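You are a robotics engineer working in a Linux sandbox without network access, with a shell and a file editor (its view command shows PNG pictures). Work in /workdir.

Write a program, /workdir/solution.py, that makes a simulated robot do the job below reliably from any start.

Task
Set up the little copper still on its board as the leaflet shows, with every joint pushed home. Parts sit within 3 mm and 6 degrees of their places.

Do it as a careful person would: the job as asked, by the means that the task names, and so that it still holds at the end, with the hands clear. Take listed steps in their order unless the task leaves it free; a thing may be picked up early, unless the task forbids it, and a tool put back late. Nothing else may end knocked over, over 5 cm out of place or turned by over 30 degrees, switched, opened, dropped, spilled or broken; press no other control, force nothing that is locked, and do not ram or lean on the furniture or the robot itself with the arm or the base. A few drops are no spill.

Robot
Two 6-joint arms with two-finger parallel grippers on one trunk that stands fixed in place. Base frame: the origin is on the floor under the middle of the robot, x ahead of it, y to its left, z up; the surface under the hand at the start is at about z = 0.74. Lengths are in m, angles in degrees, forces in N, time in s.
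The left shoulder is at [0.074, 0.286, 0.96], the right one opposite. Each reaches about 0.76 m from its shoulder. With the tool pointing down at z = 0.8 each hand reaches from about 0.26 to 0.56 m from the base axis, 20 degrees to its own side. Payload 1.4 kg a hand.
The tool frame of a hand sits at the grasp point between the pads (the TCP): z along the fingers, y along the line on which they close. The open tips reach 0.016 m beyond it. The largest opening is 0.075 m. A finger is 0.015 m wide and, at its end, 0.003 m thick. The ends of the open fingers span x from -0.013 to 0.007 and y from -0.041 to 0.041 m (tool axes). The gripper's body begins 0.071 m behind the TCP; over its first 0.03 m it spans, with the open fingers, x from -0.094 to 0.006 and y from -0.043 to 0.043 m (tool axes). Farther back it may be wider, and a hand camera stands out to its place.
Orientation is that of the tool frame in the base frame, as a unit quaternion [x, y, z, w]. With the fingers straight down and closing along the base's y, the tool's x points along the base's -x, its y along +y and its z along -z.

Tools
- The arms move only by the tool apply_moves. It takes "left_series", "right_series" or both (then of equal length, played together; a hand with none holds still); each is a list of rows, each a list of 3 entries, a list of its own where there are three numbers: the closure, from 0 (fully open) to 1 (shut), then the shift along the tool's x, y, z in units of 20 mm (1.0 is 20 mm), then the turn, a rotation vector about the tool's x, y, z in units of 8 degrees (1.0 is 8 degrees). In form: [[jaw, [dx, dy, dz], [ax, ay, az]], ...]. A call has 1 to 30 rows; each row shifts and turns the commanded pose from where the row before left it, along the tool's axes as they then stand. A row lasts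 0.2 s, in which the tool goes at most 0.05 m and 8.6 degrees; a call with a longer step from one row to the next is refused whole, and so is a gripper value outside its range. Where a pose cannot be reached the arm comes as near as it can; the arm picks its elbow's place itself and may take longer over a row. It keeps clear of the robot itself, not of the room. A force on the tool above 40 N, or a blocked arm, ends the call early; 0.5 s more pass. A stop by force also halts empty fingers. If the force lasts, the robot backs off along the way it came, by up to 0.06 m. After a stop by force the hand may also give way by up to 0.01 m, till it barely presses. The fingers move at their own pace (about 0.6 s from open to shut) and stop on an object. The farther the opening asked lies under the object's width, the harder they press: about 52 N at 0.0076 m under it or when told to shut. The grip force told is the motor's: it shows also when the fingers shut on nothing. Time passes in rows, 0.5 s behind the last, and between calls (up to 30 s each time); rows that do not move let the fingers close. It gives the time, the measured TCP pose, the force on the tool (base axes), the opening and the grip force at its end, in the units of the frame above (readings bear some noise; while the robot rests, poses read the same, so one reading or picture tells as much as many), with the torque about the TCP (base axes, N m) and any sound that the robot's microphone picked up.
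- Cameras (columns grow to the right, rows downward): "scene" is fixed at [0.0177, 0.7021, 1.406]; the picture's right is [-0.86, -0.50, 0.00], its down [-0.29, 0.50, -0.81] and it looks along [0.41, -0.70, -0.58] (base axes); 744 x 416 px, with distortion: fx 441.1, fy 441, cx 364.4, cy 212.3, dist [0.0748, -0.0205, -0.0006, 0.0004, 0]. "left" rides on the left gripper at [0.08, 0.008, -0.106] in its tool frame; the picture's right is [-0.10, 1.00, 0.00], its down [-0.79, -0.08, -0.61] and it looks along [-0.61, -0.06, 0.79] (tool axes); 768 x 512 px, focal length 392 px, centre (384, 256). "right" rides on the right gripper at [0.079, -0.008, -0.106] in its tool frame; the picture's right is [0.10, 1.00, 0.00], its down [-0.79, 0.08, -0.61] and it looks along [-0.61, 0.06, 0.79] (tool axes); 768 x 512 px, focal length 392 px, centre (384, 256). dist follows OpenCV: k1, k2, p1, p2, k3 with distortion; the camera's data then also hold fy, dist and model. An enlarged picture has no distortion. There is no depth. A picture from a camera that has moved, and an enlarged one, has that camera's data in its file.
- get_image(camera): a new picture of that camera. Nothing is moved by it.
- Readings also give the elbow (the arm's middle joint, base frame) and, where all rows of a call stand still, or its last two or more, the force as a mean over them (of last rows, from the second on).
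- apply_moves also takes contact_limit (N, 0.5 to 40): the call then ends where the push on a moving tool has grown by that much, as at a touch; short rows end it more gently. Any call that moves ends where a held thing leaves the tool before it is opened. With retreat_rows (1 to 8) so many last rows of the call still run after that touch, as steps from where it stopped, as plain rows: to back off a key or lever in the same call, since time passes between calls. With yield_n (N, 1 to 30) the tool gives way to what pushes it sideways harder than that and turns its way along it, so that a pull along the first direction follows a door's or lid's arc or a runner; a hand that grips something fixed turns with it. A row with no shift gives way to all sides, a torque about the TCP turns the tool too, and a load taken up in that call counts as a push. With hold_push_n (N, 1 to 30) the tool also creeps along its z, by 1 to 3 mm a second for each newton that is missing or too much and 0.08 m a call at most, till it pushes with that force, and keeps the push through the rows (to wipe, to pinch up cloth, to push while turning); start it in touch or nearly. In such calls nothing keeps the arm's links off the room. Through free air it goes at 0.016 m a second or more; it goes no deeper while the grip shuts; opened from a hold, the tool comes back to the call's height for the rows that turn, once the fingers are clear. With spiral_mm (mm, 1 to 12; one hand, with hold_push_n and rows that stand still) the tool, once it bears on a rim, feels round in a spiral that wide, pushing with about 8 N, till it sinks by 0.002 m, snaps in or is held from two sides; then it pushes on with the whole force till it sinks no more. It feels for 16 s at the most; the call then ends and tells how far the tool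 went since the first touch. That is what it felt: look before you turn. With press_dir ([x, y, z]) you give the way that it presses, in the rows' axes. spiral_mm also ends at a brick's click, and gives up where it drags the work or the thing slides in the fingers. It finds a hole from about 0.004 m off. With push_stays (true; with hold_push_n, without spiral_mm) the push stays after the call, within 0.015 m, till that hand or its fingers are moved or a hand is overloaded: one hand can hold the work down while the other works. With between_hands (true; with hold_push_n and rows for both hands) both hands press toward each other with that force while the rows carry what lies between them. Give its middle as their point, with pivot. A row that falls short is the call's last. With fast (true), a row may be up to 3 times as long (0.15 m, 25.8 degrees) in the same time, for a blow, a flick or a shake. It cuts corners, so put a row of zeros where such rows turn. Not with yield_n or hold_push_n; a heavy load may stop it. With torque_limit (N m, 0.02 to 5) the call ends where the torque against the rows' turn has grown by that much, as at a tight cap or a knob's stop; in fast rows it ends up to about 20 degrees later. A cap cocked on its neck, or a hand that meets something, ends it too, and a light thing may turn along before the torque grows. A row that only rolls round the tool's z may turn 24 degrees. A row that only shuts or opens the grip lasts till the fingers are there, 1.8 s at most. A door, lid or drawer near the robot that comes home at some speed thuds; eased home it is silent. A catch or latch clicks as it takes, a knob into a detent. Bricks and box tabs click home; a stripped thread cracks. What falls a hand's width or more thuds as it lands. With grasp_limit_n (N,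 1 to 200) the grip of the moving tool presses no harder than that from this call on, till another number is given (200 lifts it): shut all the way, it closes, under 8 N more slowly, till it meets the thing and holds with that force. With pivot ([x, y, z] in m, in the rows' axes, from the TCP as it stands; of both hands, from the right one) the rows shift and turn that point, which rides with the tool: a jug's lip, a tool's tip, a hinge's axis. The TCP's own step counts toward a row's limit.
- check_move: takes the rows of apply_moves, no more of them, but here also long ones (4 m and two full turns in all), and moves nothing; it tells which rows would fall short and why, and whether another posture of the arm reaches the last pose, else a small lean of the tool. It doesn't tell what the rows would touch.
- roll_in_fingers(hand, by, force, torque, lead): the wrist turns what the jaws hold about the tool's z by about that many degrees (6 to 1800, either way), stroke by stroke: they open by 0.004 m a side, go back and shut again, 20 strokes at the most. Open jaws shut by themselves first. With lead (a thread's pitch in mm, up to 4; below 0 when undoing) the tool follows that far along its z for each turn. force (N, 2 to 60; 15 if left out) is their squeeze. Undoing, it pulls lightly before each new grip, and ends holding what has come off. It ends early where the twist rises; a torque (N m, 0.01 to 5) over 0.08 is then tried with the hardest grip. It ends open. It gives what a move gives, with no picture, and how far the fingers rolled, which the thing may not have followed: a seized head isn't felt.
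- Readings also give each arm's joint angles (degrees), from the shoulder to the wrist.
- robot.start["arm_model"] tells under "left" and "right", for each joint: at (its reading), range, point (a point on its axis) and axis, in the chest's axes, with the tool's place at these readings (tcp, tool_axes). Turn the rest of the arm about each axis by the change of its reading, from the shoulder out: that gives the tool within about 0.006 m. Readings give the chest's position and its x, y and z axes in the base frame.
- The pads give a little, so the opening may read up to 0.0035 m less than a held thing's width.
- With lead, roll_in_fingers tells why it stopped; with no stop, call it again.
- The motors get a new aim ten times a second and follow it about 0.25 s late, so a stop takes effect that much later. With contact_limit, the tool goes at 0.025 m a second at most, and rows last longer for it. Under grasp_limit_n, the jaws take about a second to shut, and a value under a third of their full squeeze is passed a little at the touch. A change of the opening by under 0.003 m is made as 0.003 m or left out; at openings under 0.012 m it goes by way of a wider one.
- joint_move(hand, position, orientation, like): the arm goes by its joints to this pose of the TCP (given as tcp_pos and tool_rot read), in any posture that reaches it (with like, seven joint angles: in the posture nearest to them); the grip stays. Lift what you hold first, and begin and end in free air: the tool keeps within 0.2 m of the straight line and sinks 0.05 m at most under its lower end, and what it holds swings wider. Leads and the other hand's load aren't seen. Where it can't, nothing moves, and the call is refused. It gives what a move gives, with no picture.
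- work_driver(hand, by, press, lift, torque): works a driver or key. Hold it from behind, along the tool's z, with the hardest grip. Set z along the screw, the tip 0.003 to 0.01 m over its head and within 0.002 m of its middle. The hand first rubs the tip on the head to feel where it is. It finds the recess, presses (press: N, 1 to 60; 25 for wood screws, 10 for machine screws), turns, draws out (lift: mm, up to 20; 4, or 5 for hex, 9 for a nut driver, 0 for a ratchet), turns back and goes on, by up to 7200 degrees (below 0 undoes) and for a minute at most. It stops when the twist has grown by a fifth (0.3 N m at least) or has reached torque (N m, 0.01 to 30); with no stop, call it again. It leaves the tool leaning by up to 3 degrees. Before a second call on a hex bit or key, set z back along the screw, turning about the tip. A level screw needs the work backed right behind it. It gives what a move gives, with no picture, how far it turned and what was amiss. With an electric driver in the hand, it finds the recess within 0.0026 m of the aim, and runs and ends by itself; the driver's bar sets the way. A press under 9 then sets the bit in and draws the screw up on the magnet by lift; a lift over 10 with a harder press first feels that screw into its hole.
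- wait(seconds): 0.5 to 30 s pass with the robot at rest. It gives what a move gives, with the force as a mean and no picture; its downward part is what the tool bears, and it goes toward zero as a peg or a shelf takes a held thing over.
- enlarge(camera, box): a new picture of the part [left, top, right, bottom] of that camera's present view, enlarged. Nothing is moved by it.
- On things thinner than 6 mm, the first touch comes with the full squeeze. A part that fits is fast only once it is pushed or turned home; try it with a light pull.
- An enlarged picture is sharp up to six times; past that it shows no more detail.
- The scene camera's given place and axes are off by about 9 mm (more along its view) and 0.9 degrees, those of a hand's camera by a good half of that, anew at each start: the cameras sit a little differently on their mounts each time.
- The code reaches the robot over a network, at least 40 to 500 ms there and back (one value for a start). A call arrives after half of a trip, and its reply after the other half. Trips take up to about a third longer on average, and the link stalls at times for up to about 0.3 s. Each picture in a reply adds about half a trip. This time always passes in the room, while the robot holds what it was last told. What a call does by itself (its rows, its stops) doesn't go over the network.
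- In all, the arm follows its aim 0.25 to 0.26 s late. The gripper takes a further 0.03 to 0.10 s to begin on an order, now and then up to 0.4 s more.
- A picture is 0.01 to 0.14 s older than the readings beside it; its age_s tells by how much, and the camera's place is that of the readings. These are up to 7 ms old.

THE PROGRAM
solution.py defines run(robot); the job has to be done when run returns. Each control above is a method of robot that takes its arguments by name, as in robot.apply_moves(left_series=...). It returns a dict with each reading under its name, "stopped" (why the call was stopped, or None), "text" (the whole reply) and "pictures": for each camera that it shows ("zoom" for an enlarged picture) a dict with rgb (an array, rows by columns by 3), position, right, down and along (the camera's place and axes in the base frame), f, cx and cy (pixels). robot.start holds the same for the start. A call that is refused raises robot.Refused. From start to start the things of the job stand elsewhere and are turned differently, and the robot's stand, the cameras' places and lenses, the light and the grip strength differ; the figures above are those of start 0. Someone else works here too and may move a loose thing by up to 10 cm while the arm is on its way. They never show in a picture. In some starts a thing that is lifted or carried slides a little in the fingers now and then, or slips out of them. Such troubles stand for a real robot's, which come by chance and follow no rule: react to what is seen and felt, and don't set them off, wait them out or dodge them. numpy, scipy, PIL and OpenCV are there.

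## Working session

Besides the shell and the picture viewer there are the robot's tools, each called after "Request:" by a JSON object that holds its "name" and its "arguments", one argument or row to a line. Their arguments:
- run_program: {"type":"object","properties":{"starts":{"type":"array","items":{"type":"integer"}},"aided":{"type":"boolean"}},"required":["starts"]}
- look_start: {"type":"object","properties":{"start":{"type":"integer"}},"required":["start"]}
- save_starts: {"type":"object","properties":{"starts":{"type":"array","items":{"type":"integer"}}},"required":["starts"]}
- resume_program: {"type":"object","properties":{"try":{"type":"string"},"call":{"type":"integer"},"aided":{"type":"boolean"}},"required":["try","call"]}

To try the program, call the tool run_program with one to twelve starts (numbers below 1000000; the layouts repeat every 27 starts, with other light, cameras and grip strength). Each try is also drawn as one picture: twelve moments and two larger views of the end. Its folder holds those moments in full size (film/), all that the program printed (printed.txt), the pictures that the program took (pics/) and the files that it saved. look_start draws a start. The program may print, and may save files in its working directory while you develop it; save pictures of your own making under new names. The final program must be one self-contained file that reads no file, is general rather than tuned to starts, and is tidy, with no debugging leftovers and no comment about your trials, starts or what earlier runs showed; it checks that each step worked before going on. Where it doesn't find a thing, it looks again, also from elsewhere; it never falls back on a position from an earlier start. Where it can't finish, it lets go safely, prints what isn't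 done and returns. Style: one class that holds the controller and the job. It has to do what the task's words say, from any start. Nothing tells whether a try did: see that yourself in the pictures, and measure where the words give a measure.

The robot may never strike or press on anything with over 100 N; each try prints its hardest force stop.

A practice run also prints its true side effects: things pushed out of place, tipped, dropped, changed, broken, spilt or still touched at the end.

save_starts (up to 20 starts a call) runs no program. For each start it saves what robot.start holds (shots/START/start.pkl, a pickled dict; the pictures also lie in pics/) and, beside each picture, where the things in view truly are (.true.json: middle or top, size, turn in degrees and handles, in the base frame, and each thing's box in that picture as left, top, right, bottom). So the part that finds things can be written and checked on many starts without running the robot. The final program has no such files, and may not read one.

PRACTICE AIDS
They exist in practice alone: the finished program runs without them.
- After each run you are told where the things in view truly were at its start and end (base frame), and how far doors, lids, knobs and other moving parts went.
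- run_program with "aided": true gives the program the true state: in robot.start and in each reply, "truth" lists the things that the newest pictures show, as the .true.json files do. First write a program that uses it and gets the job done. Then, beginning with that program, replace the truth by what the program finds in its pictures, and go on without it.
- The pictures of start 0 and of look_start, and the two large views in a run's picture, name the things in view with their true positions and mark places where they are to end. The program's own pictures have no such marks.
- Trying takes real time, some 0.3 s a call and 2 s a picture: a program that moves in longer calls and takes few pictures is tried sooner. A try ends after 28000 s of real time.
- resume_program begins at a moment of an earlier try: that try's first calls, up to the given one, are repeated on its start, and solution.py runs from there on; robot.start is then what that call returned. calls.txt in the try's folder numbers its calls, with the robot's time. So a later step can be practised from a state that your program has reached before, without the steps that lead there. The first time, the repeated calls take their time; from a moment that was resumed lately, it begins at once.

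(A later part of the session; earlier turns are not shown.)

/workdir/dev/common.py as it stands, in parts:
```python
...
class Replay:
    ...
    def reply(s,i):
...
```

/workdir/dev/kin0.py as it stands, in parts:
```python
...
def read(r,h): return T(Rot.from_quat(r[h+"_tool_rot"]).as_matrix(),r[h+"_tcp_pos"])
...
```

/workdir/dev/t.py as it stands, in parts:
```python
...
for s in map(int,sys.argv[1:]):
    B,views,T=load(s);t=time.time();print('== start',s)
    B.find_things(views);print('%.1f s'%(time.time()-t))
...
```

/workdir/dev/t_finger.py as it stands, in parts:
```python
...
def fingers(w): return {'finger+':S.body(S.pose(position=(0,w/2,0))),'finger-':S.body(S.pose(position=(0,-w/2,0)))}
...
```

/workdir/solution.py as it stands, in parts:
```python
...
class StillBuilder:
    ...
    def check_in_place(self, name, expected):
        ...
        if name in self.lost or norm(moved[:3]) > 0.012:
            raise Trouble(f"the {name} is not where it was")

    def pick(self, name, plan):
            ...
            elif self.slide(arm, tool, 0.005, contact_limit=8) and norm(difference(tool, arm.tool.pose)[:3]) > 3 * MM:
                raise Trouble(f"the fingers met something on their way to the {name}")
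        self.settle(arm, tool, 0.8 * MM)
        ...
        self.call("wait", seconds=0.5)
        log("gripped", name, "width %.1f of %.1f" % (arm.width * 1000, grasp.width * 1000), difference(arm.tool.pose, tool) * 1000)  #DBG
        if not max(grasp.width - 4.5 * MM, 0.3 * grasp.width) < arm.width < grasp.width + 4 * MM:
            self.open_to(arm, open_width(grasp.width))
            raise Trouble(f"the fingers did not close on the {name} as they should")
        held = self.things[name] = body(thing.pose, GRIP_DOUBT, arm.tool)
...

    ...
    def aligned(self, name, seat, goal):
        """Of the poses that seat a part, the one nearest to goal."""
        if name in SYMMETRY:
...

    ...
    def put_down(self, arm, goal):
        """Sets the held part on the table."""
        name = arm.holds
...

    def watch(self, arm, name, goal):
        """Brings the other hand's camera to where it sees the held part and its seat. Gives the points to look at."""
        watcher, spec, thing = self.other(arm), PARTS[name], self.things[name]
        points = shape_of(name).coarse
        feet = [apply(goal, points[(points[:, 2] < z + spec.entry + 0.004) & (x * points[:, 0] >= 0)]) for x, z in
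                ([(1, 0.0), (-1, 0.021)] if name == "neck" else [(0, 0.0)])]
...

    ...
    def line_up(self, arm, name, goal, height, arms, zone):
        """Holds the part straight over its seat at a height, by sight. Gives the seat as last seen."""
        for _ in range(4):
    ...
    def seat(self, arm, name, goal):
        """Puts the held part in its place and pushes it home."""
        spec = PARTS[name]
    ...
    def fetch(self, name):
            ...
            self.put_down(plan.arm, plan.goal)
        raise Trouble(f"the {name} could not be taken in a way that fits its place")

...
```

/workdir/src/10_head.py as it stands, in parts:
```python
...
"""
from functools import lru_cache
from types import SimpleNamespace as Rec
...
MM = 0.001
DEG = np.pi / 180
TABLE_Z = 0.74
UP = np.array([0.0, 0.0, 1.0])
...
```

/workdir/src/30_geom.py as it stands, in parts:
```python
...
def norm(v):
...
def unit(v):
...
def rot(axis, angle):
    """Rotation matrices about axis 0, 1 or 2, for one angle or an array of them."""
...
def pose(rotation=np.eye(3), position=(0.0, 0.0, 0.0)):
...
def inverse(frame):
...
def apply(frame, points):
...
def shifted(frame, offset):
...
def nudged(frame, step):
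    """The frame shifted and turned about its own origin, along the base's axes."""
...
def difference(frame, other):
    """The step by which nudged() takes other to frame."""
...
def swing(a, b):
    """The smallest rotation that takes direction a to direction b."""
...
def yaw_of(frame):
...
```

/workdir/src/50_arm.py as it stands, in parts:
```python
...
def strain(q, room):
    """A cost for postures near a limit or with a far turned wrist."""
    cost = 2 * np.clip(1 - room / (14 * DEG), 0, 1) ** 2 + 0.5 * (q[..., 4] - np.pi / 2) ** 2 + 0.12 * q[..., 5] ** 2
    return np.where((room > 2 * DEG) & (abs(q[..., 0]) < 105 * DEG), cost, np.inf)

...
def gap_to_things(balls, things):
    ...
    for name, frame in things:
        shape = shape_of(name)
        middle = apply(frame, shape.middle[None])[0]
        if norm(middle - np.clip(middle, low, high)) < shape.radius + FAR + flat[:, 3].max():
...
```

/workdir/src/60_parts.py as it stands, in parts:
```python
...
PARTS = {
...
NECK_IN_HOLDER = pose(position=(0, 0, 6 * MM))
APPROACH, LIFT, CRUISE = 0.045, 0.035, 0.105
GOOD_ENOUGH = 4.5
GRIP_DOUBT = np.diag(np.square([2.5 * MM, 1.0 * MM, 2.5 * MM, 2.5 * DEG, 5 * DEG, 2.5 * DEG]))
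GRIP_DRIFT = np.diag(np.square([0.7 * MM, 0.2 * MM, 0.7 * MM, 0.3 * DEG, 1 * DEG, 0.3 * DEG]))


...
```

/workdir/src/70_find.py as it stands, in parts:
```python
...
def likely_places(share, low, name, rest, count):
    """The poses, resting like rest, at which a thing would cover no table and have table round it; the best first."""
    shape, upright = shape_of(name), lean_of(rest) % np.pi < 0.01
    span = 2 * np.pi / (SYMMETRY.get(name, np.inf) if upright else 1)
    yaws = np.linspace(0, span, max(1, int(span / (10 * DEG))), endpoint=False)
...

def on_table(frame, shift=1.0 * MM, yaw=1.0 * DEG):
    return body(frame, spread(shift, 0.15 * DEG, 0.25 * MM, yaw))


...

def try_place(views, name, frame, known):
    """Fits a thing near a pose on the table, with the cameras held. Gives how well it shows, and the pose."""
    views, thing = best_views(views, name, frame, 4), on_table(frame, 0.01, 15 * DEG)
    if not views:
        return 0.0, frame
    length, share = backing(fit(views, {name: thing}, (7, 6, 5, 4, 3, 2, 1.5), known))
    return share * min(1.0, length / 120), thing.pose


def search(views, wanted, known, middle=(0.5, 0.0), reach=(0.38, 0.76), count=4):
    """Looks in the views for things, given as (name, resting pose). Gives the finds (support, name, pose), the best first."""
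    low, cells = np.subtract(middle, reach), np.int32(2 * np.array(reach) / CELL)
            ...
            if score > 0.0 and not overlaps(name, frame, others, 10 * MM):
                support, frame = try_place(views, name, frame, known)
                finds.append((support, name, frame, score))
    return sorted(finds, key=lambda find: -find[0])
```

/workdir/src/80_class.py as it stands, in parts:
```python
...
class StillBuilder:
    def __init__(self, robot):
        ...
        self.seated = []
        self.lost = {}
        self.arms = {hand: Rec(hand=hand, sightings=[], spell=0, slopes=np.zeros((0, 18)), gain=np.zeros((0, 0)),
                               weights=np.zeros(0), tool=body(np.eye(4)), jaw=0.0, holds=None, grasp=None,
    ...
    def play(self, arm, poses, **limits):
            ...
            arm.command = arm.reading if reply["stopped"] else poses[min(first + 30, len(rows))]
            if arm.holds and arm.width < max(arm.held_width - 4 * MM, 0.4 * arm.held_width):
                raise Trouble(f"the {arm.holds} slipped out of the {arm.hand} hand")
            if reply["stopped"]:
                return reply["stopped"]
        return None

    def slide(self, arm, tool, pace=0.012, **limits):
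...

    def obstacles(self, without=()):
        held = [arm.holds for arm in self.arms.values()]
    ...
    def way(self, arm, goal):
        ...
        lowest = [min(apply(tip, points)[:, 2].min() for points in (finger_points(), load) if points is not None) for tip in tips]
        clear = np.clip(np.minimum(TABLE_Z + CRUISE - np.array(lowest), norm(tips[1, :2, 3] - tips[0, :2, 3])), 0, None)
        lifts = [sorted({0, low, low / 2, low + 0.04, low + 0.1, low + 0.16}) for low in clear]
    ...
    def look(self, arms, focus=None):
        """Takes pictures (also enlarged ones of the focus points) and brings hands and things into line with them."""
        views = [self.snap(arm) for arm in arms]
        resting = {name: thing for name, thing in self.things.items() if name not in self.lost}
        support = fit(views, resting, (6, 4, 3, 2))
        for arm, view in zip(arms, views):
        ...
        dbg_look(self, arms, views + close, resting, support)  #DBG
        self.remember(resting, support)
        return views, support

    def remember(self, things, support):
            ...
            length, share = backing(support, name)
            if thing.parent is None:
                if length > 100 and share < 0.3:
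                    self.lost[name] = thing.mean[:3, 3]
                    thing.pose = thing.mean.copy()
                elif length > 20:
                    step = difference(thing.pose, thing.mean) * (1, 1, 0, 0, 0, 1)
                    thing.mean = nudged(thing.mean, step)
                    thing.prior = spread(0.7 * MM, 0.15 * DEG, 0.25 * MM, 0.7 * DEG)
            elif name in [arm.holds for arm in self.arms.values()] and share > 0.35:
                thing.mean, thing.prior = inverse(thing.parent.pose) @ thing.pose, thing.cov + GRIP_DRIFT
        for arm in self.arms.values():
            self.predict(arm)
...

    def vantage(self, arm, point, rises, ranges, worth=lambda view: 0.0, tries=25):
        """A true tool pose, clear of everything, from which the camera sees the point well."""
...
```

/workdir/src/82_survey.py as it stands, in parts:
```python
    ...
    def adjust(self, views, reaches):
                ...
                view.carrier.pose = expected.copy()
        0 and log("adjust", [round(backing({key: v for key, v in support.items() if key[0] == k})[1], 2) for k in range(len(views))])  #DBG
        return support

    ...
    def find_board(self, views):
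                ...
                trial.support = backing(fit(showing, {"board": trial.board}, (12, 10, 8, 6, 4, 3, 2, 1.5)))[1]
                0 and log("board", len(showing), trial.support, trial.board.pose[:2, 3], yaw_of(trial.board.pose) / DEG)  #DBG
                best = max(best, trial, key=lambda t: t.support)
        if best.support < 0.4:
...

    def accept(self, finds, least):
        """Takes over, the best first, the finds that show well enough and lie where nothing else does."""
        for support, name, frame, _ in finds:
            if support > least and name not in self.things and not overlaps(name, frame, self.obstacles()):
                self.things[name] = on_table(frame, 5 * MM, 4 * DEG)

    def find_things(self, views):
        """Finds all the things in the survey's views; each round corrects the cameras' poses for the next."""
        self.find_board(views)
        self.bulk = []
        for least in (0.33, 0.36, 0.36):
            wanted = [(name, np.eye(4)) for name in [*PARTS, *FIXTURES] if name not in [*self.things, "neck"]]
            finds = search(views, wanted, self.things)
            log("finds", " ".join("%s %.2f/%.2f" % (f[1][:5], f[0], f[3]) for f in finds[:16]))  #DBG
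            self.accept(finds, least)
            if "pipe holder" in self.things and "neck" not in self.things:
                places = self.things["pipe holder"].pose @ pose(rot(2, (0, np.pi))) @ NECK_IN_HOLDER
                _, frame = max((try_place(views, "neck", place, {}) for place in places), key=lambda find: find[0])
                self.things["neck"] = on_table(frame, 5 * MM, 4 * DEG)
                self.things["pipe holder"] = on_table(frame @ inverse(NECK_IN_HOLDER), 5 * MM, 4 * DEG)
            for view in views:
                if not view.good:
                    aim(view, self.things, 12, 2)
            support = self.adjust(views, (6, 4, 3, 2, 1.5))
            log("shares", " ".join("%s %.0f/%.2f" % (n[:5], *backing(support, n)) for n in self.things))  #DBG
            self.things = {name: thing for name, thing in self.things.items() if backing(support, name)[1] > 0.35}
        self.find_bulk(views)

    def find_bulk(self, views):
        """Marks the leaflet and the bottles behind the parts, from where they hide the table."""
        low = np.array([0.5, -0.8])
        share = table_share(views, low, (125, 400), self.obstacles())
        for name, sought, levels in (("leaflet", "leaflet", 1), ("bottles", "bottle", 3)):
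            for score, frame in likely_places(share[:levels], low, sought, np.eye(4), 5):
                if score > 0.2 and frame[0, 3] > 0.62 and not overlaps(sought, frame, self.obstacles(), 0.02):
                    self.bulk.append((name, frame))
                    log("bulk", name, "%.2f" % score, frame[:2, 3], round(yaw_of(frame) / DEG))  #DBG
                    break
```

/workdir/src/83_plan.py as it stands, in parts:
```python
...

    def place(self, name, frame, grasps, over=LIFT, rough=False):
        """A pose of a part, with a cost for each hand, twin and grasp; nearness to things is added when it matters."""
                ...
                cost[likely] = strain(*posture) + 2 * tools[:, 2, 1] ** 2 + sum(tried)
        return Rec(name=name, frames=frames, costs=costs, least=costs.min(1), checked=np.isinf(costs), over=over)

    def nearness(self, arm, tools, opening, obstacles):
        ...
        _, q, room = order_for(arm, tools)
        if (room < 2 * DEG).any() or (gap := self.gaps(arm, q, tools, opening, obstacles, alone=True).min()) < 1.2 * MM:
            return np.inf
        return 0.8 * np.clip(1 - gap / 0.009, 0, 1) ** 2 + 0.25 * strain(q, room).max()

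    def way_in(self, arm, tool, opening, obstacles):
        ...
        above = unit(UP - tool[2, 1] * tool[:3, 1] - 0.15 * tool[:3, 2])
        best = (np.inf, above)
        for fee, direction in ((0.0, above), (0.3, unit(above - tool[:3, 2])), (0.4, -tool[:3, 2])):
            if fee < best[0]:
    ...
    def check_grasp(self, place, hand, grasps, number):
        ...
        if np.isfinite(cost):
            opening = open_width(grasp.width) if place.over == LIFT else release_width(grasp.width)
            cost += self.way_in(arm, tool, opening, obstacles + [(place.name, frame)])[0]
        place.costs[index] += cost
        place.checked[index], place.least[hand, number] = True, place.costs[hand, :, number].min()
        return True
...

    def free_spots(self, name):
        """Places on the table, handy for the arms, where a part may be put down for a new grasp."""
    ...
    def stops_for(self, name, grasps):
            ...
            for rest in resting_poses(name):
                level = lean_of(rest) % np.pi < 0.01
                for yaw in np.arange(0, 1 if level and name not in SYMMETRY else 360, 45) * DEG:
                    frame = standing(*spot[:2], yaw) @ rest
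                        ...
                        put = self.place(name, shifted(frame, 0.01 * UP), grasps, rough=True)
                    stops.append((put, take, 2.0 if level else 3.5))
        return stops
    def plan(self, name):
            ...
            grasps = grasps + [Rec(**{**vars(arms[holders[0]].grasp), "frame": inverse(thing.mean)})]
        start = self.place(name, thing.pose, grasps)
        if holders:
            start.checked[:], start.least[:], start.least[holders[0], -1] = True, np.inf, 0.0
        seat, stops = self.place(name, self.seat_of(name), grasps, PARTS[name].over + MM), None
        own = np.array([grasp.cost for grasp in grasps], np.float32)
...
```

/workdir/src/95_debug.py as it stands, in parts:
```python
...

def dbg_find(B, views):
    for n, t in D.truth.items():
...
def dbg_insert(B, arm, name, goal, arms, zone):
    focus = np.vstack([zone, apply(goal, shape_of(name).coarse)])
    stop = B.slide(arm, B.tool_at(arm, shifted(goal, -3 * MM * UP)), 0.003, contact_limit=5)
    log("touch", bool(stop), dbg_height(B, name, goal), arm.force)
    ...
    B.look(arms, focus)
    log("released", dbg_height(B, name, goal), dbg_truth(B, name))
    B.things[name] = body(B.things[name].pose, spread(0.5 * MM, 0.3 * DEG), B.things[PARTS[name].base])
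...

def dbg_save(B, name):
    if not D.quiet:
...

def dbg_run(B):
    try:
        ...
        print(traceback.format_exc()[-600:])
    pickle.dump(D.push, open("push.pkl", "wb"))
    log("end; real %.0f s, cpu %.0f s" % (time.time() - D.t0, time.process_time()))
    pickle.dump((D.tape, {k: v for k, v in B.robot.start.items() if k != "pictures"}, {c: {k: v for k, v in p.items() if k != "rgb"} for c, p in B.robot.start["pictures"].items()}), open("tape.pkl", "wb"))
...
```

```bash
cd /workdir; cp -r src src_bak1; python3 - <<'EOF'
import re
def sub(f,a,b,n=1):
    s=open(f).read(); assert s.count(a)>=1,(f,a); open(f,'w').write(s.replace(a,b) if n==0 else s.replace(a,b,n))
f='src/50_arm.py'
sub(f,'''    cost = 2 * np.clip(1 - room / (14 * DEG), 0, 1) ** 2 + 0.5 * (q[..., 4] - np.pi / 2) ** 2 + 0.12 * q[..., 5] ** 2
    return np.where((room > 2 * DEG) & (abs(q[..., 0]) < 105 * DEG), cost, np.inf)''',
'''    cost = 2 * np.clip(1 - room / (14 * DEG), 0, 1) ** 2 + 4 * np.clip(1 - room / (2.5 * DEG), 0, 1)
    cost = cost + 0.5 * (q[..., 4] - np.pi / 2) ** 2 + 0.12 * q[..., 5] ** 2
    return np.where((room > 0.3 * DEG) & (abs(q[..., 0]) < 105 * DEG), cost, np.inf)''')
f='src/60_parts.py'
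sub(f,'APPROACH, LIFT, CRUISE = 0.045, 0.035, 0.105','APPROACH, LIFT, CRUISE, CARRY = 0.045, 0.035, 0.105, 0.05')
f='src/70_find.py'
sub(f,'''def on_table(frame, shift=1.0 * MM, yaw=1.0 * DEG):
    return body(frame, spread(shift, 0.15 * DEG, 0.25 * MM, yaw))
''','''def is_level(frame):
    return abs(frame[2, 2]) > 0.9998


def table_doubt(frame, shift, yaw):
    """The doubt about a thing on the table; how a toppled one leans is not known well."""
    return spread(shift, 0.15 * DEG, 0.25 * MM, yaw) if is_level(frame) else spread(shift, yaw / 2, shift / 3, yaw)


def on_table(frame, shift=1.0 * MM, yaw=1.0 * DEG):
    return body(frame, table_doubt(frame, shift, yaw))


def grounded(name, frame):
    """The pose moved up or down till the thing touches the table."""
    return shifted(frame, (TABLE_Z - apply(frame, shape_of(name).skin)[:, 2].min()) * UP)
''')
sub(f,'''    shape, upright = shape_of(name), lean_of(rest) % np.pi < 0.01
    span = 2 * np.pi / (SYMMETRY.get(name, np.inf) if upright else 1)''','''    shape = shape_of(name)
    span = 2 * np.pi / (SYMMETRY.get(name, np.inf) if is_level(rest) else 1)''')
sub(f,'''def try_place(views, name, frame, known):
    """Fits a thing near a pose on the table, with the cameras held. Gives how well it shows, and the pose."""
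    views, thing = best_views(views, name, frame, 4), on_table(frame, 0.01, 15 * DEG)
    if not views:
        return 0.0, frame
    length, share = backing(fit(views, {name: thing}, (7, 6, 5, 4, 3, 2, 1.5), known))
    return share * min(1.0, length / 120), thing.pose
''','''def try_place(views, name, frame, known, doubt=None):
    """Fits a thing near a pose, with the cameras held. Gives a find: how well it shows, and in what pose."""
    views, length, share = best_views(views, name, frame, 4), 0.0, 0.0
    thing = on_table(frame, 0.01, 15 * DEG) if doubt is None else body(frame, doubt)
    if views:
        length, share = backing(fit(views, {name: thing}, (7, 6, 5, 4, 3, 2, 1.5), known))
    return Rec(name=name, pose=thing.pose, length=length, support=share * min(1.0, length / 120))
''')
sub(f,'''    """Looks in the views for things, given as (name, resting pose). Gives the finds (support, name, pose), the best first."""''',
'''    """Looks in the views for things, given as (name, resting pose). Gives the finds."""''')
sub(f,'''                support, frame = try_place(views, name, frame, known)
                finds.append((support, name, frame, score))
    return sorted(finds, key=lambda find: -find[0])''','''                finds.append(try_place(views, name, frame, known))
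    return finds''')

f='src/80_class.py'
sub(f,'''        self.lost = {}
''','''        self.lost = set()
        self.worker = None
''')
sub(f,'''            if arm.holds and arm.width < max(arm.held_width - 4 * MM, 0.4 * arm.held_width):
                raise Trouble(f"the {arm.holds} slipped out of the {arm.hand} hand")
            if reply["stopped"]:
                return reply["stopped"]
        return None
''','''            self.check_grips("left the tool" in (reply["stopped"] or ""))
            if reply["stopped"]:
                return reply["stopped"]
        return None

    def check_grips(self, left=False):
        """Makes sure that a held part is still between the fingers."""
        for arm in self.arms.values():
            name = arm.holds
            if name and (left or arm.width < max(arm.held_width - 4 * MM, 0.4 * arm.held_width)):
                arm.holds, arm.spell = None, arm.spell + 1
                self.things[name] = on_table(standing(*self.things[name].pose[:2, 3]))
                self.lost.add(name)
                raise Trouble(f"the {name} slipped out of the {arm.hand} hand")
''')
sub(f,'''    def obstacles(self, without=()):''','''    def known(self, without=()):
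        """The things that are taken to be where they were last seen."""
        return {name: thing for name, thing in self.things.items() if name not in [*without, *self.lost]}

    def obstacles(self, without=()):''')
sub(f,'''np.minimum(TABLE_Z + CRUISE - np.array(lowest),''','''np.minimum(TABLE_Z + (CARRY if arm.holds else CRUISE) - np.array(lowest),''')
sub(f,'''        views = [self.snap(arm) for arm in arms]
        resting = {name: thing for name, thing in self.things.items() if name not in self.lost}
''','''        views, resting = [self.snap(arm) for arm in arms], self.known()
        self.check_grips()
''')
sub(f,'''        self.remember(resting, support)
        return views, support
''','''        self.remember(resting, support)
        return views + close, support
''')
sub(f,'''            if thing.parent is None:
                if length > 100 and share < 0.3:
                    self.lost[name] = thing.mean[:3, 3]
                    thing.pose = thing.mean.copy()
                elif length > 20:
                    step = difference(thing.pose, thing.mean) * (1, 1, 0, 0, 0, 1)
                    thing.mean = nudged(thing.mean, step)
                    thing.prior = spread(0.7 * MM, 0.15 * DEG, 0.25 * MM, 0.7 * DEG)
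            elif name in [arm.holds for arm in self.arms.values()] and share > 0.35:
                thing.mean, thing.prior = inverse(thing.parent.pose) @ thing.pose, thing.cov + GRIP_DRIFT
''','''            if name in [arm.holds for arm in self.arms.values()]:
                if share > 0.35:
                    thing.mean, thing.prior = inverse(thing.parent.pose) @ thing.pose, thing.cov + GRIP_DRIFT
            elif thing.parent is None:
                if length > 100 and share < 0.3:
                    self.lost.add(name)
                    thing.pose = thing.mean.copy()
                elif length > 20:
                    step = difference(thing.pose, thing.mean) * (1, 1, 0, 0, 0, 1)
                    thing.mean = nudged(thing.mean, step) if is_level(thing.mean) else thing.pose.copy()
                    thing.prior = table_doubt(thing.mean, 0.7 * MM, 0.7 * DEG)
''')
sub(f,'''    def vantage(self, arm, point, rises, ranges, worth=lambda view: 0.0, tries=25):''','''    def vantage(self, arm, point, rises, ranges, worth, tries=25):''')

f='src/82_survey.py'
s=open(f).read()
i=s.index('    def accept(self');j=s.index('    def find_bulk')
s=s[:i]+'''    def accept(self, finds, least):
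        """Takes over, the best first, the finds that show well enough and lie where nothing else does."""
        log("finds", " ".join("%s %.2f(%.0f)" % (f.name[:5], f.support, lean_of(f.pose) / DEG) for f in sorted(finds, key=lambda find: -find.support)[:16]))  #DBG
        for find in sorted(finds, key=lambda find: -find.support):
            others = [(name, thing.pose) for name, thing in self.known().items()]
            if find.support > least and find.name not in self.known() and not overlaps(find.name, find.pose, others):
                self.put_on_record(find.name, on_table(find.pose, 5 * MM, 4 * DEG))

    def put_on_record(self, name, thing):
        """Notes a thing's new place; the parts that sit on it have gone along."""
        old, self.things[name] = self.things.get(name), thing
        self.lost.discard(name)
        for other, child in list(self.things.items()):
            if old is not None and child.parent is old:
                self.put_on_record(other, body(thing.pose @ child.mean, child.prior, thing))

    def find_neck(self, views, least):
        """Tries the neck in its holder, which may have been seen the wrong way round."""
        if "pipe holder" in self.known() and "neck" not in self.known():
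            places = self.things["pipe holder"].pose @ pose(rot(2, (0, np.pi))) @ NECK_IN_HOLDER
            find = max((try_place(views, "neck", place, {}) for place in places), key=lambda find: find.support)
            if find.support > least:
                self.put_on_record("neck", on_table(find.pose, 5 * MM, 4 * DEG))
                self.put_on_record("pipe holder", on_table(find.pose @ inverse(NECK_IN_HOLDER), 5 * MM, 4 * DEG))

    def find_things(self, views):
        """Finds all the things in the survey's views; each round corrects the cameras' poses for the next."""
        self.find_board(views)
        for least in (0.33, 0.36, 0.36):
            wanted = [(name, np.eye(4)) for name in [*PARTS, *FIXTURES] if name not in [*self.things, "neck"]]
            self.accept(search(views, wanted, self.things), least)
            self.find_neck(views, 0.0)
            for view in views:
                if not view.good:
                    aim(view, self.things, 12, 2)
            support = self.adjust(views, (6, 4, 3, 2, 1.5))
            log("shares", " ".join("%s %.0f/%.2f" % (n[:5], *backing(support, n)) for n in self.things))  #DBG
            self.things = {name: thing for name, thing in self.things.items() if backing(support, name)[1] > 0.35}
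        self.remember(self.things, support)
        self.bulk = []
        self.find_bulk(views)
        dbg_survey(self, views)  #DBG

'''+s[j:]+'''
    def shown_spots(self, view, spots):
        """Which of the spots on the table a view shows."""
        hidden = view.hidden.copy()
        for name, frame, *_ in view.screens + [(name, thing.pose) for name, thing in self.known(["board"]).items()]:
            cover(view, hidden, apply(frame, shape_of(name).coarse))
        pixels, depth = project(view, spots)
        return in_picture(Rec(**{**vars(view), "hidden": hidden}), pixels, depth) * np.minimum(0.35 / abs(depth), 1)

    def next_view(self, spots, hope, views):
        """Takes a view, from a new side, of the spots where there is most hope to find a thing."""
        point = spots[(np.exp(-np.square(norm(spots[:, None] - spots) / 0.08)) @ hope).argmax()]
        free = [arm for arm in self.arms.values() if not arm.holds]
        arm = min(free, key=lambda arm: bearing(arm.hand, point)[1] - 0.08 * (arm is self.worker))
        eyes = np.reshape([lens_of(view)[:3, 3] for view in views], (-1, 3))

        def worth(view):
            fresh = norm(eyes - lens_of(view)[:3, 3]).min(initial=0.15)
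            return 4 * self.shown_spots(view, spots) @ hope / hope.sum() + 12 * fresh

        if len(free) > 1:
            self.park(self.other(arm))
        self.open_to(arm, 0.0, grasp_limit_n=10)
        tool = self.vantage(arm, point, (30, 75), (0.26, 0.5), worth)
        if tool is None:
            hope *= 1 - 0.7 * (norm(spots - point) < 0.1)
            return []
        self.travel(arm, tool)
        view = self.look([arm])[0][0]
        view.carrier = body(arm.tool.pose)
        hope *= 1 - 0.55 * self.shown_spots(view, spots)
        return [view]

    def refind(self, name):
        """Looks for a thing that is lost or missing: round its last place first, then farther and farther off."""
        spots = np.array([(x, y, TABLE_Z + 0.01) for x in np.arange(0.2, 0.8, 0.03) for y in np.arange(-0.66, 0.67, 0.03)])
        hope, views = np.full(len(spots), 0.015), []
        if name in self.things:
            hope += np.exp(-np.square(norm((spots - self.things[name].pose[:3, 3])[:, :2]) / 0.11))
        self.bulk.append(("unknown", standing(0, 0)))
        try:
            for count in range(1, 17):
                views += self.next_view(spots, hope, views)
                if len(views) > 2 and (count < 6 or count % 2 == 0):
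                    self.seek(views, [name] + sorted(self.lost - {name}), 0.5 if count < 8 else 0.4)
                    if name in self.known():
                        dbg_found(self, name, views)  #DBG
                        return
        finally:
            self.bulk.pop()
        dbg_found(self, name, views)  #DBG
        raise Trouble(f"the {name} is nowhere to be seen")

    def seek(self, views, names, least):
        """Tries things in their old places and on their seats, and searches the table for them in any pose."""
        known = self.known(self.seated if "board" in names else ())
        wanted = [(name, rest) for name in names for rest in (resting_poses(name) if name in PARTS else [np.eye(4)])]
        finds = [try_place(views, name, self.things[name].pose, known) for name in names if name in self.things]
        self.accept(finds + search(views, wanted, known), least)
        if "neck" in names:
            self.find_neck(views, least)
        if names[0] == self.next_part() and names[0] not in self.known() and "board" in self.known():
            self.check_seat(names[0], views, least)
'''
s=s.replace('''        0 and log("adjust", [round(backing({key: v for key, v in support.items() if key[0] == k})[1], 2) for k in range(len(views))])  #DBG
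''','').replace('''                0 and log("board", len(showing), trial.support, trial.board.pose[:2, 3], yaw_of(trial.board.pose) / DEG)  #DBG
''','')
open(f,'w').write(s)

f='src/83_plan.py'
sub(f,'''    def place(self, name, frame, grasps, over=LIFT, rough=False):''','''    def place(self, name, frame, grasps, over=LIFT, opening=open_width, rough=False):''')
sub(f,'''        return Rec(name=name, frames=frames, costs=costs, least=costs.min(1), checked=np.isinf(costs), over=over)''',
'''        return Rec(name=name, frames=frames, costs=costs, least=costs.min(1), checked=np.isinf(costs), over=over,
                   opening=opening)''')
sub(f,'''        if (room < 2 * DEG).any() or (gap := self.gaps(arm, q, tools, opening, obstacles, alone=True).min()) < 1.2 * MM:
            return np.inf
        return 0.8 * np.clip(1 - gap / 0.009, 0, 1) ** 2 + 0.25 * strain(q, room).max()''',
'''        if room.min() < 0 or (gap := self.gaps(arm, q, tools, opening, obstacles, alone=True).min()) < -0.5 * MM:
            return np.inf
        return np.interp(gap / MM, (-0.5, 1.1, 1.2, 4, 9), (8, 3, 0.6, 0.25, 0)) + 0.25 * strain(q, room).max()''')
sub(f,'''        best = (np.inf, above)
''','''        best = (np.inf, -tool[:3, 2])
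''')
sub(f,'''            opening = open_width(grasp.width) if place.over == LIFT else release_width(grasp.width)
            cost += self.way_in(arm, tool, opening, obstacles + [(place.name, frame)])[0]
        place.costs[index] += cost
''','''            cost += self.way_in(arm, tool, place.opening(grasp.width), obstacles + [(place.name, frame)])[0]
        place.costs[hand, ~place.checked[hand, :, number], number] += 0.1 * min(cost, 2)
        place.costs[index] += cost
''')
sub(f,'''                level = lean_of(rest) % np.pi < 0.01
                for yaw in np.arange(0, 1 if level and name not in SYMMETRY else 360, 45) * DEG:''',
'''                for yaw in np.arange(0, 1 if is_level(rest) and name not in SYMMETRY else 360, 45) * DEG:''')
sub(f,'''2.0 if level else 3.5''','''2.0 if is_level(rest) else 3.5''')
sub(f,'''        start = self.place(name, thing.pose, grasps)
''','''        start = self.place(name, thing.pose, grasps, self.lift_for(name))
''')
sub(f,'''PARTS[name].over + MM), None''','''PARTS[name].over, release_width), None''')
sub(f,'''    def free_spots(self, name):''','''    def lift_for(self, name):
        """How far a part has to rise to be free: more if it lies on its base."""
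        return LIFT if self.things[name].parent is None else PARTS[name].over

    def free_spots(self, name):''')
EOF
cat > src/84_handle.py <<'EOF'

    # ------------------------------------------------------------ taking and putting

    def draw_back(self, arm):
        """Draws a hand out from among the things: straight up with a part, else the freest way."""
        tool, arm.command, arm.bears = arm.tool.pose, arm.reading, False
        direction = UP if arm.holds else self.way_in(arm, tool, arm.width, self.obstacles())[1]
        lengths = np.arange(0, PARTS[arm.holds].over + 0.011 if arm.holds else APPROACH + 0.011, 0.005)
        tools = shifted(tool, np.outer(lengths, direction))
        gaps = self.gaps(arm, order_for(arm, tools)[1], tools, arm.width, self.obstacles(), self.load_of(arm), alone=True)
        if (best := np.minimum(gaps, 0.022).argmax()) > 0:
            self.slide(arm, tools[best], 0.008)

    def sight_part(self, arm, name):
        """Looks at a part that is about to be taken, and makes sure that it is still there."""
        thing = self.things[name]
        if thing.parent is None:
            thing.prior = table_doubt(thing.mean, 3 * MM, 3 * DEG)
        length, share = backing(self.look([arm])[1], name)
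        if length > 100 and share < 0.4:
            self.lost.add(name)
        if name in self.lost:
            raise Trouble(f"the {name} is not where it was")
        return thing.pose

    def pick(self, name, plan):
        arm, thing, grasp, lift = plan.arm, self.things[name], plan.grasp, self.lift_for(name)
        thing.pose, thing.mean = thing.pose @ plan.twin, thing.mean @ plan.twin
        tool = thing.pose @ grasp.frame
        direction = self.way_in(arm, tool, open_width(grasp.width), self.obstacles())[1]
        self.open_to(arm, open_width(grasp.width))
        with self.trying(arm, name, tool):
            self.travel(arm, shifted(tool, APPROACH * direction))
            near = shifted(self.sight_part(arm, name) @ grasp.frame, 0.018 * direction)
            self.slide(arm, near, contact_limit=12)
            self.settle(arm, near, 1.0 * MM)
            tool = self.sight_part(arm, name) @ grasp.frame
            for _ in range(2):
                self.slide(arm, tool, 0.005, contact_limit=8)
                if norm(difference(tool, arm.tool.pose)[:3]) < 3 * MM:
                    break
            else:
                raise Trouble(f"the fingers met something on their way to the {name}")
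            self.settle(arm, tool, 0.8 * MM)
            self.grip(arm, name, grasp)
            self.slide(arm, shifted(arm.tool.pose, lift * UP), 0.008)
        self.look([arm])

    @contextmanager
    def trying(self, arm, name, tool):
        """Notes the tool's pose as one to avoid if the step fails while the part is still at hand."""
        try:
            yield
        except Trouble:
            if name not in self.lost:
                arm.failures.append(tool)
            raise

    def grip(self, arm, name, grasp):
        """Shuts the fingers on a part, which from then on rides with the tool."""
        self.open_to(arm, 0.0, grasp_limit_n=grasp.force)
        self.call("wait", seconds=0.5)
        log("gripped", name, "width %.1f of %.1f" % (arm.width * 1000, grasp.width * 1000), difference(arm.tool.pose, self.things[name].pose @ grasp.frame) * 1000)  #DBG
        if not max(grasp.width - 4.5 * MM, 0.3 * grasp.width) < arm.width < grasp.width + 4 * MM:
            self.open_to(arm, open_width(grasp.width))
            raise Trouble(f"the fingers did not close on the {name} as they should")
        held = self.things[name] = body(self.things[name].pose, GRIP_DOUBT, arm.tool)
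        held.mean[1, 3] -= apply(held.mean, grasp.middle[None])[0, 1]
        arm.holds, arm.grasp, arm.held_width, arm.spell = name, grasp, arm.width, arm.spell + 1

    def tool_at(self, arm, goal, height=0.0):
        """The tool's pose that has the held part at a height over the goal."""
        return shifted(goal, height * UP) @ inverse(self.things[arm.holds].mean)

    def height_over(self, arm, goal):
        return self.things[arm.holds].pose[2, 3] - goal[2, 3]

    def lower(self, arm, goal):
        """Lowers the held part straight down to the goal's height, or till it bears on something."""
        for _ in range(3):
            drop = self.height_over(arm, goal) + 2 * MM
            if drop < 3.5 * MM or not self.slide(arm, shifted(arm.tool.pose, -drop * UP), 0.003, contact_limit=8):
                break

    def press(self, arm, depth):
        """Pushes down on the held part by sending the soft arm beyond it, and eases off again."""
        pressed = shifted(arm.reading, -depth * UP)
        self.play(arm, np.array([arm.command, *between(arm.command, pressed, 3), pressed, pressed]))
        log("pressed", arm.force, difference(arm.reading, pressed)[:3] * 1000)  #DBG
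        for _ in range(2):
            self.play(arm, np.array([arm.command, arm.reading, arm.reading]))

    def let_go(self, arm, thing):
        """Opens the fingers, and draws the hand away from the part, which is now thing."""
        self.things[arm.holds], arm.holds, arm.bears, arm.spell = thing, None, False, arm.spell + 1
        self.open_to(arm, release_width(arm.grasp.width))
        direction = self.way_in(arm, arm.tool.pose, arm.width, self.obstacles())[1]
        self.slide(arm, shifted(arm.tool.pose, APPROACH * direction), 0.008)

    def put_down(self, arm, goal):
        """Sets the held part on the table."""
        name = arm.holds
        with self.trying(arm, name, self.tool_at(arm, goal)):
            self.travel(arm, self.tool_at(arm, goal, LIFT))
            self.look([arm])
            self.slide(arm, self.tool_at(arm, goal, 0.008), contact_limit=12)
            self.settle(arm, self.tool_at(arm, goal, 0.008))
        self.lower(arm, goal)
        self.let_go(arm, on_table(grounded(name, goal), 4 * MM, 4 * DEG))
        self.look([arm])

    # ------------------------------------------------------------ seating

    def aligned(self, name, goal):
        """Of the poses that seat a part, the one nearest to goal."""
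        seat = self.seat_of(name)
        if name in SYMMETRY:
            return min(seat @ twins(name, 1), key=lambda frame: norm(difference(frame, goal)[3:]))
        return pose(swing(goal[:3, 2], seat[:3, 2]) @ goal[:3, :3], seat[:3, 3])

    def watch(self, arm, name, goal):
        """Brings the other hand's camera to where it sees the held part and its seat.

        Gives the arms to look with and the points to look at.
        """
        watcher, spec, thing = self.other(arm), PARTS[name], self.things[name]
        points = shape_of(name).coarse
        feet = [apply(goal, points[(points[:, 2] < z + spec.entry + 0.004) & (x * points[:, 0] >= 0)]) for x, z in
                ([(1, 0.0), (-1, 0.021)] if name == "neck" else [(0, 0.0)])]
        if name == "worm":
            feet = [foot + 0.06 * UP for foot in feet]
        zone, bases = np.vstack(feet), ["dome", "worm"] if name == "neck" else [spec.base]
        holder = unit((zone.mean(0) - (arm.tool.pose @ arm.mount)[:3, 3]))

        def worth(view):
            across = norm(np.cross(holder, unit(zone.mean(0) - lens_of(view)[:3, 3])))
            shares = [self.shown_share(view, base, self.things[base].pose, zone) for base in bases]
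            return 1.5 * across + 3 * self.shown_share(view, name, thing.pose) + 3 * min(shares)

        self.open_to(watcher, 0.0, grasp_limit_n=10)
        tool = self.vantage(watcher, zone.mean(0) + 0.015 * UP, (15, 42), (0.24, 0.42), worth)
        if tool is not None:
            self.travel(watcher, tool)
        return Rec(arms=[arm] if tool is None else [watcher, arm], zone=zone, grip=thing.mean)

    def look_at_work(self, name, watch):
        """Looks closely at a part and its seat. Gives the views."""
        views, _ = self.look(watch.arms, np.vstack([watch.zone, apply(self.things[name].pose, shape_of(name).coarse)]))
        if "board" in self.lost:
            raise Trouble("the board is not where it was")
        return views

    def line_up(self, arm, name, goal, height, watch):
        """Holds the part straight over its seat at a height, by sight. Gives the seat as last seen."""
        for _ in range(4):
            self.settle(arm, self.tool_at(arm, goal, height))
            self.look_at_work(name, watch)
            goal = self.aligned(name, goal)
            miss = difference(shifted(goal, height * UP), self.things[name].pose)
            log("line up", name, "h %.0f" % (height * 1000), "miss", miss[:3] * 1000, miss[3:] / DEG)  #DBG
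            slid = difference(inverse(self.things[name].mean), inverse(watch.grip))
            if norm(slid[:3]) > 5 * MM or norm(slid[3:]) > 8 * DEG:
                raise Trouble(f"the {name} has slid in the fingers")
            if norm(miss[:2]) < 1.5 * MM and abs(miss[2]) < 3 * MM and norm(miss[3:]) < 2 * DEG:
                break
        self.settle(arm, self.tool_at(arm, goal, height), 0.4 * MM)
        return goal

    def push_home(self, arm, name, goal, watch):
        """Lowers and presses the part into its seat. Gives how far it is then seen to be off."""
        self.lower(arm, goal)
        log("touch", dbg_height(self, name, goal), arm.force)  #DBG
        arm.bears = True
        self.press(arm, PARTS[name].press)
        dbg_latch(self, arm, name, goal, watch)  #DBG
        self.things[name].prior = GRIP_DOUBT / 4
        self.look_at_work(name, watch)
        log("seen", dbg_height(self, name, goal))  #DBG
        arm.bears = False
        return difference(self.things[name].pose, self.aligned(name, goal))

    def seat(self, arm, name, goal):
        """Puts the held part in its place and pushes it home."""
        spec = PARTS[name]
        with self.trying(arm, name, self.tool_at(arm, goal)):
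            self.travel(arm, self.tool_at(arm, goal, spec.over))
            watch = self.watch(arm, name, goal)
            goal = self.line_up(arm, name, goal, spec.over, watch)
            for allowed in (3 * MM, 3 * MM, spec.entry):
                low = self.tool_at(arm, goal, spec.entry + 4 * MM)
                self.slide(arm, low, 0.005, **({"contact_limit": 10} if low[2, 3] < arm.tool.pose[2, 3] else {}))
                goal = self.line_up(arm, name, goal, spec.entry + 4 * MM, watch)
                off = self.push_home(arm, name, goal, watch)
                if off[2] < allowed and norm(off[:2]) < 4 * MM and norm(off[3:]) < 6 * DEG:
                    break
            else:
                raise Trouble(f"the {name} does not go into its place")
            self.let_go(arm, body(self.aligned(name, goal), SEAT_DOUBT, self.things[spec.base]))
            self.check_seat(name, self.look_at_work(name, watch), 0.35)
            log("released", dbg_height(self, name, goal), dbg_truth(self, name))  #DBG
            if name not in self.seated:
                raise Trouble(f"the {name} does not sit as it should")

    def on_seat(self, name, views):
        """The best find of a part on its seat or a little over it, and whether it is home."""
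        near = self.things[name].pose if name in self.things and self.things[name].pose[2, 2] > 0.9 else np.eye(4)
        seat, heights = self.aligned(name, near), np.arange(0, PARTS[name].entry + 4 * MM, 3.5 * MM)
        finds = [try_place(views, name, shifted(seat, height * UP), self.known([name]), SEAT_DOUBT) for height in heights]
        find = max(finds, key=lambda find: find.support - 5 * abs(find.pose[2, 3] - seat[2, 3]))
        off = difference(find.pose, seat)
        log("on seat", name, "len %.0f" % find.length, " ".join("%.2f@%.1f" % (f.support, (f.pose[2, 3] - seat[2, 3]) * 1000) for f in finds), off[:3] * 1000, off[3:] / DEG)  #DBG
        return find, norm(off[:2]) < 2.5 * MM and abs(off[2]) < 2.5 * MM and norm(off[3:]) < 4.5 * DEG

    def check_seat(self, name, views, least):
        """Notes whether a part is home on its base, lies askew on it, or is not there."""
        find, home = self.on_seat(name, views)
        if find.support > least:
            doubt = spread(0.5 * MM, 0.3 * DEG) if home else SEAT_DOUBT
            self.put_on_record(name, body(find.pose, doubt, self.things[PARTS[name].base]))
            self.seated += [name] * bool(home)
        elif name in self.things:
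            self.things[name] = on_table(standing(*self.things[name].pose[:2, 3]))
            self.lost.add(name)
EOF
cat > src/86_job.py <<'EOF'

    # ------------------------------------------------------------ the job

    def next_part(self):
        return next((name for name in PARTS if name not in self.seated), None)

    def holder(self):
        return next((arm for arm in self.arms.values() if arm.holds), None)

    def advance(self, name):
        """Takes a part to its place, or to a stop on the table on the way there."""
        if "board" not in self.known():
            self.refind("board")
        if not self.holder():
            if name not in self.known():
                return self.refind(name)
            if self.lost:
                stray = min(self.lost)
                try:
                    return self.refind(stray)
                finally:
                    if stray in self.lost:
                        self.lost.remove(stray)
                        del self.things[stray]
            plan = self.plan(name)
            self.park(self.other(plan.arm))
            self.worker = plan.arm
            self.pick(name, plan)
        plan = self.plan(name)
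        if plan.at_seat:
            return self.seat(plan.arm, name, plan.goal)
        self.park(self.other(plan.arm))
        return self.put_down(plan.arm, plan.goal)

    def attempt(self, step, *arguments):
        """Runs a step. Gives what went wrong, or None."""
        try:
            step(*arguments)
        except (Trouble, self.robot.Refused) as trouble:
            log("TROUBLE", step.__name__, trouble)  #DBG
            return str(trouble)
        return None

    def fit_part(self, name):
        """Keeps at a part till it is home."""
        trouble = None
        for _ in range(TRIES):
            if failed := self.attempt(self.advance, name):
                trouble = failed
                for arm in self.arms.values():
                    self.attempt(self.draw_back, arm)
            if name in self.seated:
                for arm in self.arms.values():
                    arm.failures.clear()
                return
        raise Trouble(trouble or f"the {name} could not be taken in a way that fits its place")

    def inspect(self):
        """Looks at the whole still from both sides, and makes sure that the parts which show are still home."""
        points = np.vstack([apply(self.things[name].pose, shape_of(name).coarse) for name in PARTS])
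        for arm in self.arms.values():
            self.open_to(arm, 0.0, grasp_limit_n=10)
            tool = self.vantage(arm, points.mean(0), (10, 35), (0.3, 0.45), lambda view: sum(
                self.shown_share(view, name, self.things[name].pose) for name in PARTS), 10)
            if tool is not None:
                self.attempt(self.travel, arm, tool)
        views, _ = self.look(list(self.arms.values()), points)
        for name in PARTS:
            find, home = self.on_seat(name, views)
            if find.length > 250 and not (home and find.support > 0.25):
                self.seated.remove(name)

    def set_aside(self, arm):
        """Lowers a held part, as it is, onto a free spot of the table and lets go of it."""
        name = arm.holds
        frame = self.things[name].pose
        middle = apply(frame, shape_of(name).middle[None])[0]
        for spot in sorted(self.free_spots(name), key=lambda spot: bearing(arm.hand, spot)[1]):
            if arm.holds:
                self.attempt(self.put_down, arm, grounded(name, shifted(frame, spot - middle)))

    def build(self):
        dbg_resume(self) or self.find_things(self.survey())  #DBG
        if not self.things:  #DBG
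            self.find_things(self.survey())  #DBG
        for name in PARTS:
            if name in self.seated: continue  #DBG
            dbg_save(self, name)  #DBG
            self.fit_part(name)
        self.inspect()

    def work(self):
        trouble = self.attempt(self.build)
        if self.holder():
            self.attempt(self.park, self.other(self.holder()))
            self.set_aside(self.holder())
        for arm in self.arms.values():
            self.attempt(self.park, arm)
        missing = [name for name in PARTS if name not in self.seated]
        if missing:
            print(f"Not done: {', '.join(missing)} not in place" + (f" ({trouble})." if trouble else "."))
        else:
            print("The still is set up." + (f" The last look failed: {trouble}." if trouble else ""))


def run(robot):
    return dbg_run(StillBuilder(robot))  #DBG
    StillBuilder(robot).work()
EOF
python3 - <<'EOF'
def sub(f,a,b,n=1):
    s=open(f).read(); assert s.count(a)>=1,(f,a); open(f,'w').write(s.replace(a,b) if n==0 else s.replace(a,b,n))
sub('/workdir/src/10_head.py','from functools import','from contextlib import contextmanager\nfrom functools import')
sub('/workdir/src/60_parts.py','GOOD_ENOUGH = 4.5\n','GOOD_ENOUGH = 4.5\nTRIES = 16\nSEAT_DOUBT = spread(1.5 * MM, 2.5 * DEG, 2 * MM)\n')
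f='/workdir/src/95_debug.py'
s=open(f).read()
i=s.index('def dbg_find(');j=s.index('def dbg_save(')
s=s[:i]+'''def dbg_survey(B, views):
    if D.draw:
        dbg_tile([dbg_draw(v, {**B.things, **{n: body(f) for n, f in B.bulk}}, 0.66) for v in views], 4, "survey.jpg")
    log("missing", [n for n in [*PARTS, *FIXTURES] if n not in B.things], "lost", B.lost)


def dbg_found(B, name, views):
    D.looks += 1
    ok = name in B.known()
    log("REFOUND" if ok else "NOT FOUND", name, "views", len(views), "picture", D.looks, *([B.things[name].pose[:3, 3] * 1000, "lean %.0f" % (lean_of(B.things[name].pose) / DEG)] if ok else []), dbg_truth(B, name))
    if D.draw and views:
        dbg_tile([dbg_draw(v, B.known()) for v in views[:6]], 2, "look%03d.jpg" % D.looks)


def dbg_height(B, name, goal):
    d = difference(B.things[name].pose, B.aligned(name, goal))
    return "off %s %s" % (d[:3] * 1000, d[3:] / DEG)


def dbg_latch(B, arm, name, goal, watch):
    if not globals().get("LATCH"):
        return
    for depth in (0, 16):
        if depth:
            B.lower(arm, goal)
            B.press(arm, depth * MM)
        B.call("get_image", camera=watch.arms[0].hand)
        log("LATCH before pull", depth, arm.force, dbg_truth(B, name), dbg_truth(B, PARTS[name].base))
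        first = arm.reading
        for k in range(3):
            target = shifted(arm.command, 2.5 * MM * UP)
            B.play(arm, np.array([arm.command, target, target, target]))
            log("LATCH pull", k, arm.force, difference(arm.reading, first)[:3] * 1000)
        B.call("get_image", camera=watch.arms[0].hand)
        log("LATCH after pull", depth, arm.force, dbg_truth(B, name), dbg_truth(B, PARTS[name].base))
    B.lower(arm, goal)
    B.press(arm, 4 * MM)


'''+s[j:]
s=s.replace('''    pickle.dump(D.push, open("push.pkl", "wb"))
''','''    print("; ".join(l.split("] ", 1)[1].strip()[8:90] for l in open("log.txt") if "TROUBLE" in l)[:700])
''')
open(f,'w').write(s)
EOF
python3 - <<'EOF'
s=open('/workdir/src/86_job.py').read()
s=s.replace('''        dbg_resume(self) or self.find_things(self.survey())  #DBG
        if not self.things:  #DBG
            self.find_things(self.survey())  #DBG
''','''        if dbg_resume(self): return dbg_go_on(self)  #DBG
        self.find_things(self.survey())
''').replace('''            if name in self.seated: continue  #DBG
''','')
open('/workdir/src/86_job.py','w').write(s)
s=open('/workdir/src/95_debug.py').read()
s=s.replace('''def dbg_run(B):''','''def dbg_go_on(B):
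    for name in PARTS:
        if name not in B.seated:
            dbg_save(B, name)
            B.fit_part(name)
    B.inspect()


def dbg_run(B):''')
open('/workdir/src/95_debug.py','w').write(s)
EOF
cd dev; sed -i 's/^    B,views,T=load(s);t=time.time()/    B,views,T=load(s);S.D.draw=False;t=time.time()/' t.py; python3 t.py 0 7 2>&1 | cut -c1-250; python3 t_plan.py 15 2
```

```text
== start 0
[50 87s] finds block 0.62(0) dome 0.55(0) boile 0.53(0) tub 0.50(0) pipe  0.48(0) furna 0.46(0) therm 0.45(0) stand 0.43(0) sieve 0.42(0) worm 0.40(0) cup 0.38(0) pipe  0.36(0) cup 0.34(0) burne 0.34(0) pipe  0.30(0) burne 0.24(0)
[50 87s] shares board 15155/0.81 block 1094/0.83 dome 2462/0.83 boile 5937/0.75 tub 6405/0.76 pipe  2197/0.93 furna 6644/0.72 therm 953/0.66 stand 4490/0.90 sieve 1869/0.74 worm 1465/0.63 cup 2364/0.62 burne 2412/0.76 neck 2274/0.61
[50 87s] finds 
[50 87s] shares board 15166/0.81 block 1094/0.83 dome 2463/0.83 boile 6008/0.75 tub 6421/0.77 pipe  2210/0.93 furna 6652/0.73 therm 950/0.65 stand 4484/0.90 sieve 1871/0.76 worm 1464/0.64 cup 2394/0.64 burne 2417/0.76 neck 2276/0.61
[50 87s] finds 
[50 87s] shares board 15166/0.81 block 1094/0.82 dome 2461/0.83 boile 5995/0.75 tub 6416/0.77 pipe  2209/0.93 furna 6655/0.73 therm 950/0.64 stand 4485/0.90 sieve 1867/0.77 worm 1460/0.65 cup 2394/0.63 burne 2408/0.76 neck 2274/0.61
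[50 87s] bulk leaflet 0.58 [ 0.74 -0.02] -88
[50 87s] bulk bottles 0.40 [ 0.77 -0.66] 0
[50 87s] missing [] lost set()
17.4 s
  ERR board 0.0/0 block 2.7/90 dome 1.9 boile 0.8 tub 1.5 pipe  1.9/-0 furna 1.2 therm 2.7 stand 1.5/-1 sieve 2.8 worm 1.6 cup 2.5 burne 1.0 neck 1.3/-1 MISSING []
  true bulk [(array([ 0.74 , -0.022]), -88), (array([ 0.792, -0.569]), -90), (array([ 0.777, -0.659]), -75)]
== start 7
[100 87s] finds boile 0.79(0) stand 0.60(0) pipe  0.59(0) dome 0.50(0) furna 0.45(0) cup 0.45(0) sieve 0.44(0) pipe  0.38(0) pipe  0.37(0) block 0.35(0) burne 0.34(0) worm 0.33(0) therm 0.33(0) pipe  0.27(0) tub 0.27(0) cup 0.27(0)
[100 87s] shares board 15545/0.82 boile 6539/0.77 stand 4500/0.92 pipe  2342/0.91 dome 4692/0.73 furna 7695/0.74 cup 1589/0.65 sieve 1234/0.72 block 1140/0.81 burne 1755/0.75 worm 1779/0.63 neck 2341/0.63
[100 87s] finds tub 0.67(0) therm 0.62(0) therm 0.18(0) tub 0.15(0) therm 0.14(0) therm 0.14(0) tub 0.12(0) tub 0.09(0)
[100 87s] shares board 15545/0.81 boile 6521/0.76 stand 4500/0.92 pipe  2336/0.91 dome 4705/0.73 furna 7674/0.75 cup 1588/0.65 sieve 1235/0.70 block 1141/0.81 burne 1765/0.75 worm 1787/0.61 neck 2341/0.63 tub 6436/0.74 therm 604/0.64
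[100 87s] finds 
[100 87s] shares board 15541/0.81 boile 6491/0.76 stand 4501/0.92 pipe  2339/0.91 dome 4706/0.73 furna 7661/0.75 cup 1592/0.65 sieve 1237/0.70 block 1141/0.80 burne 1751/0.75 worm 1789/0.60 neck 2342/0.63 tub 6443/0.74 therm 604/0.64
[100 87s] bulk leaflet 0.53 [ 0.712 -0.148] -90
[100 87s] bulk bottles 0.37 [ 0.74  -0.648] 0
[100 87s] missing [] lost set()
18.5 s
  ERR board 0.0/0 boile 1.0 stand 0.9/-1 pipe  2.4/-0 dome 1.6 furna 0.5 cup 2.9 sieve 3.4 block 2.3/90 burne 1.3 worm 2.0 neck 1.6/-0 tub 1.2 therm 2.5 MISSING []
  true bulk [(array([ 0.712, -0.146]), -89), (array([ 0.76 , -0.559]), -88), (array([ 0.748, -0.65 ]), -73)]
15 cup l0.4/1/97; burn l1.2/1/405 [4s]; stan r0.6/1/18; furn l0.4/1/245; tub r0.7/1/67; boil l0.9/1/81; worm r0.9/1/145; siev l0.3/1/77; dome l1.0/1/124; neck r0.9/1/13; ther l0.5/1/99
2 cup r0.3/1/71; burn l3.0/1/192; stan r1.1/1/30; furn r0.5/1/130; tub r0.5/1/120; boil l0.9/1/116; worm r1.2/1/116; siev l0.3/1/70; dome l1.0/1/141; neck r14.3/2/339(90)>l5.9/1/21 [5s]; ther r2.7/1/338
```

```bash
cd /workdir; python3 dev/build.py && python3 -m pyflakes solution.py 2>&1 | head; python3 -c "import ast;ast.parse(open('/workdir/solution.py').read())"
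```

```text
python3.13: No module named pyflakes
```

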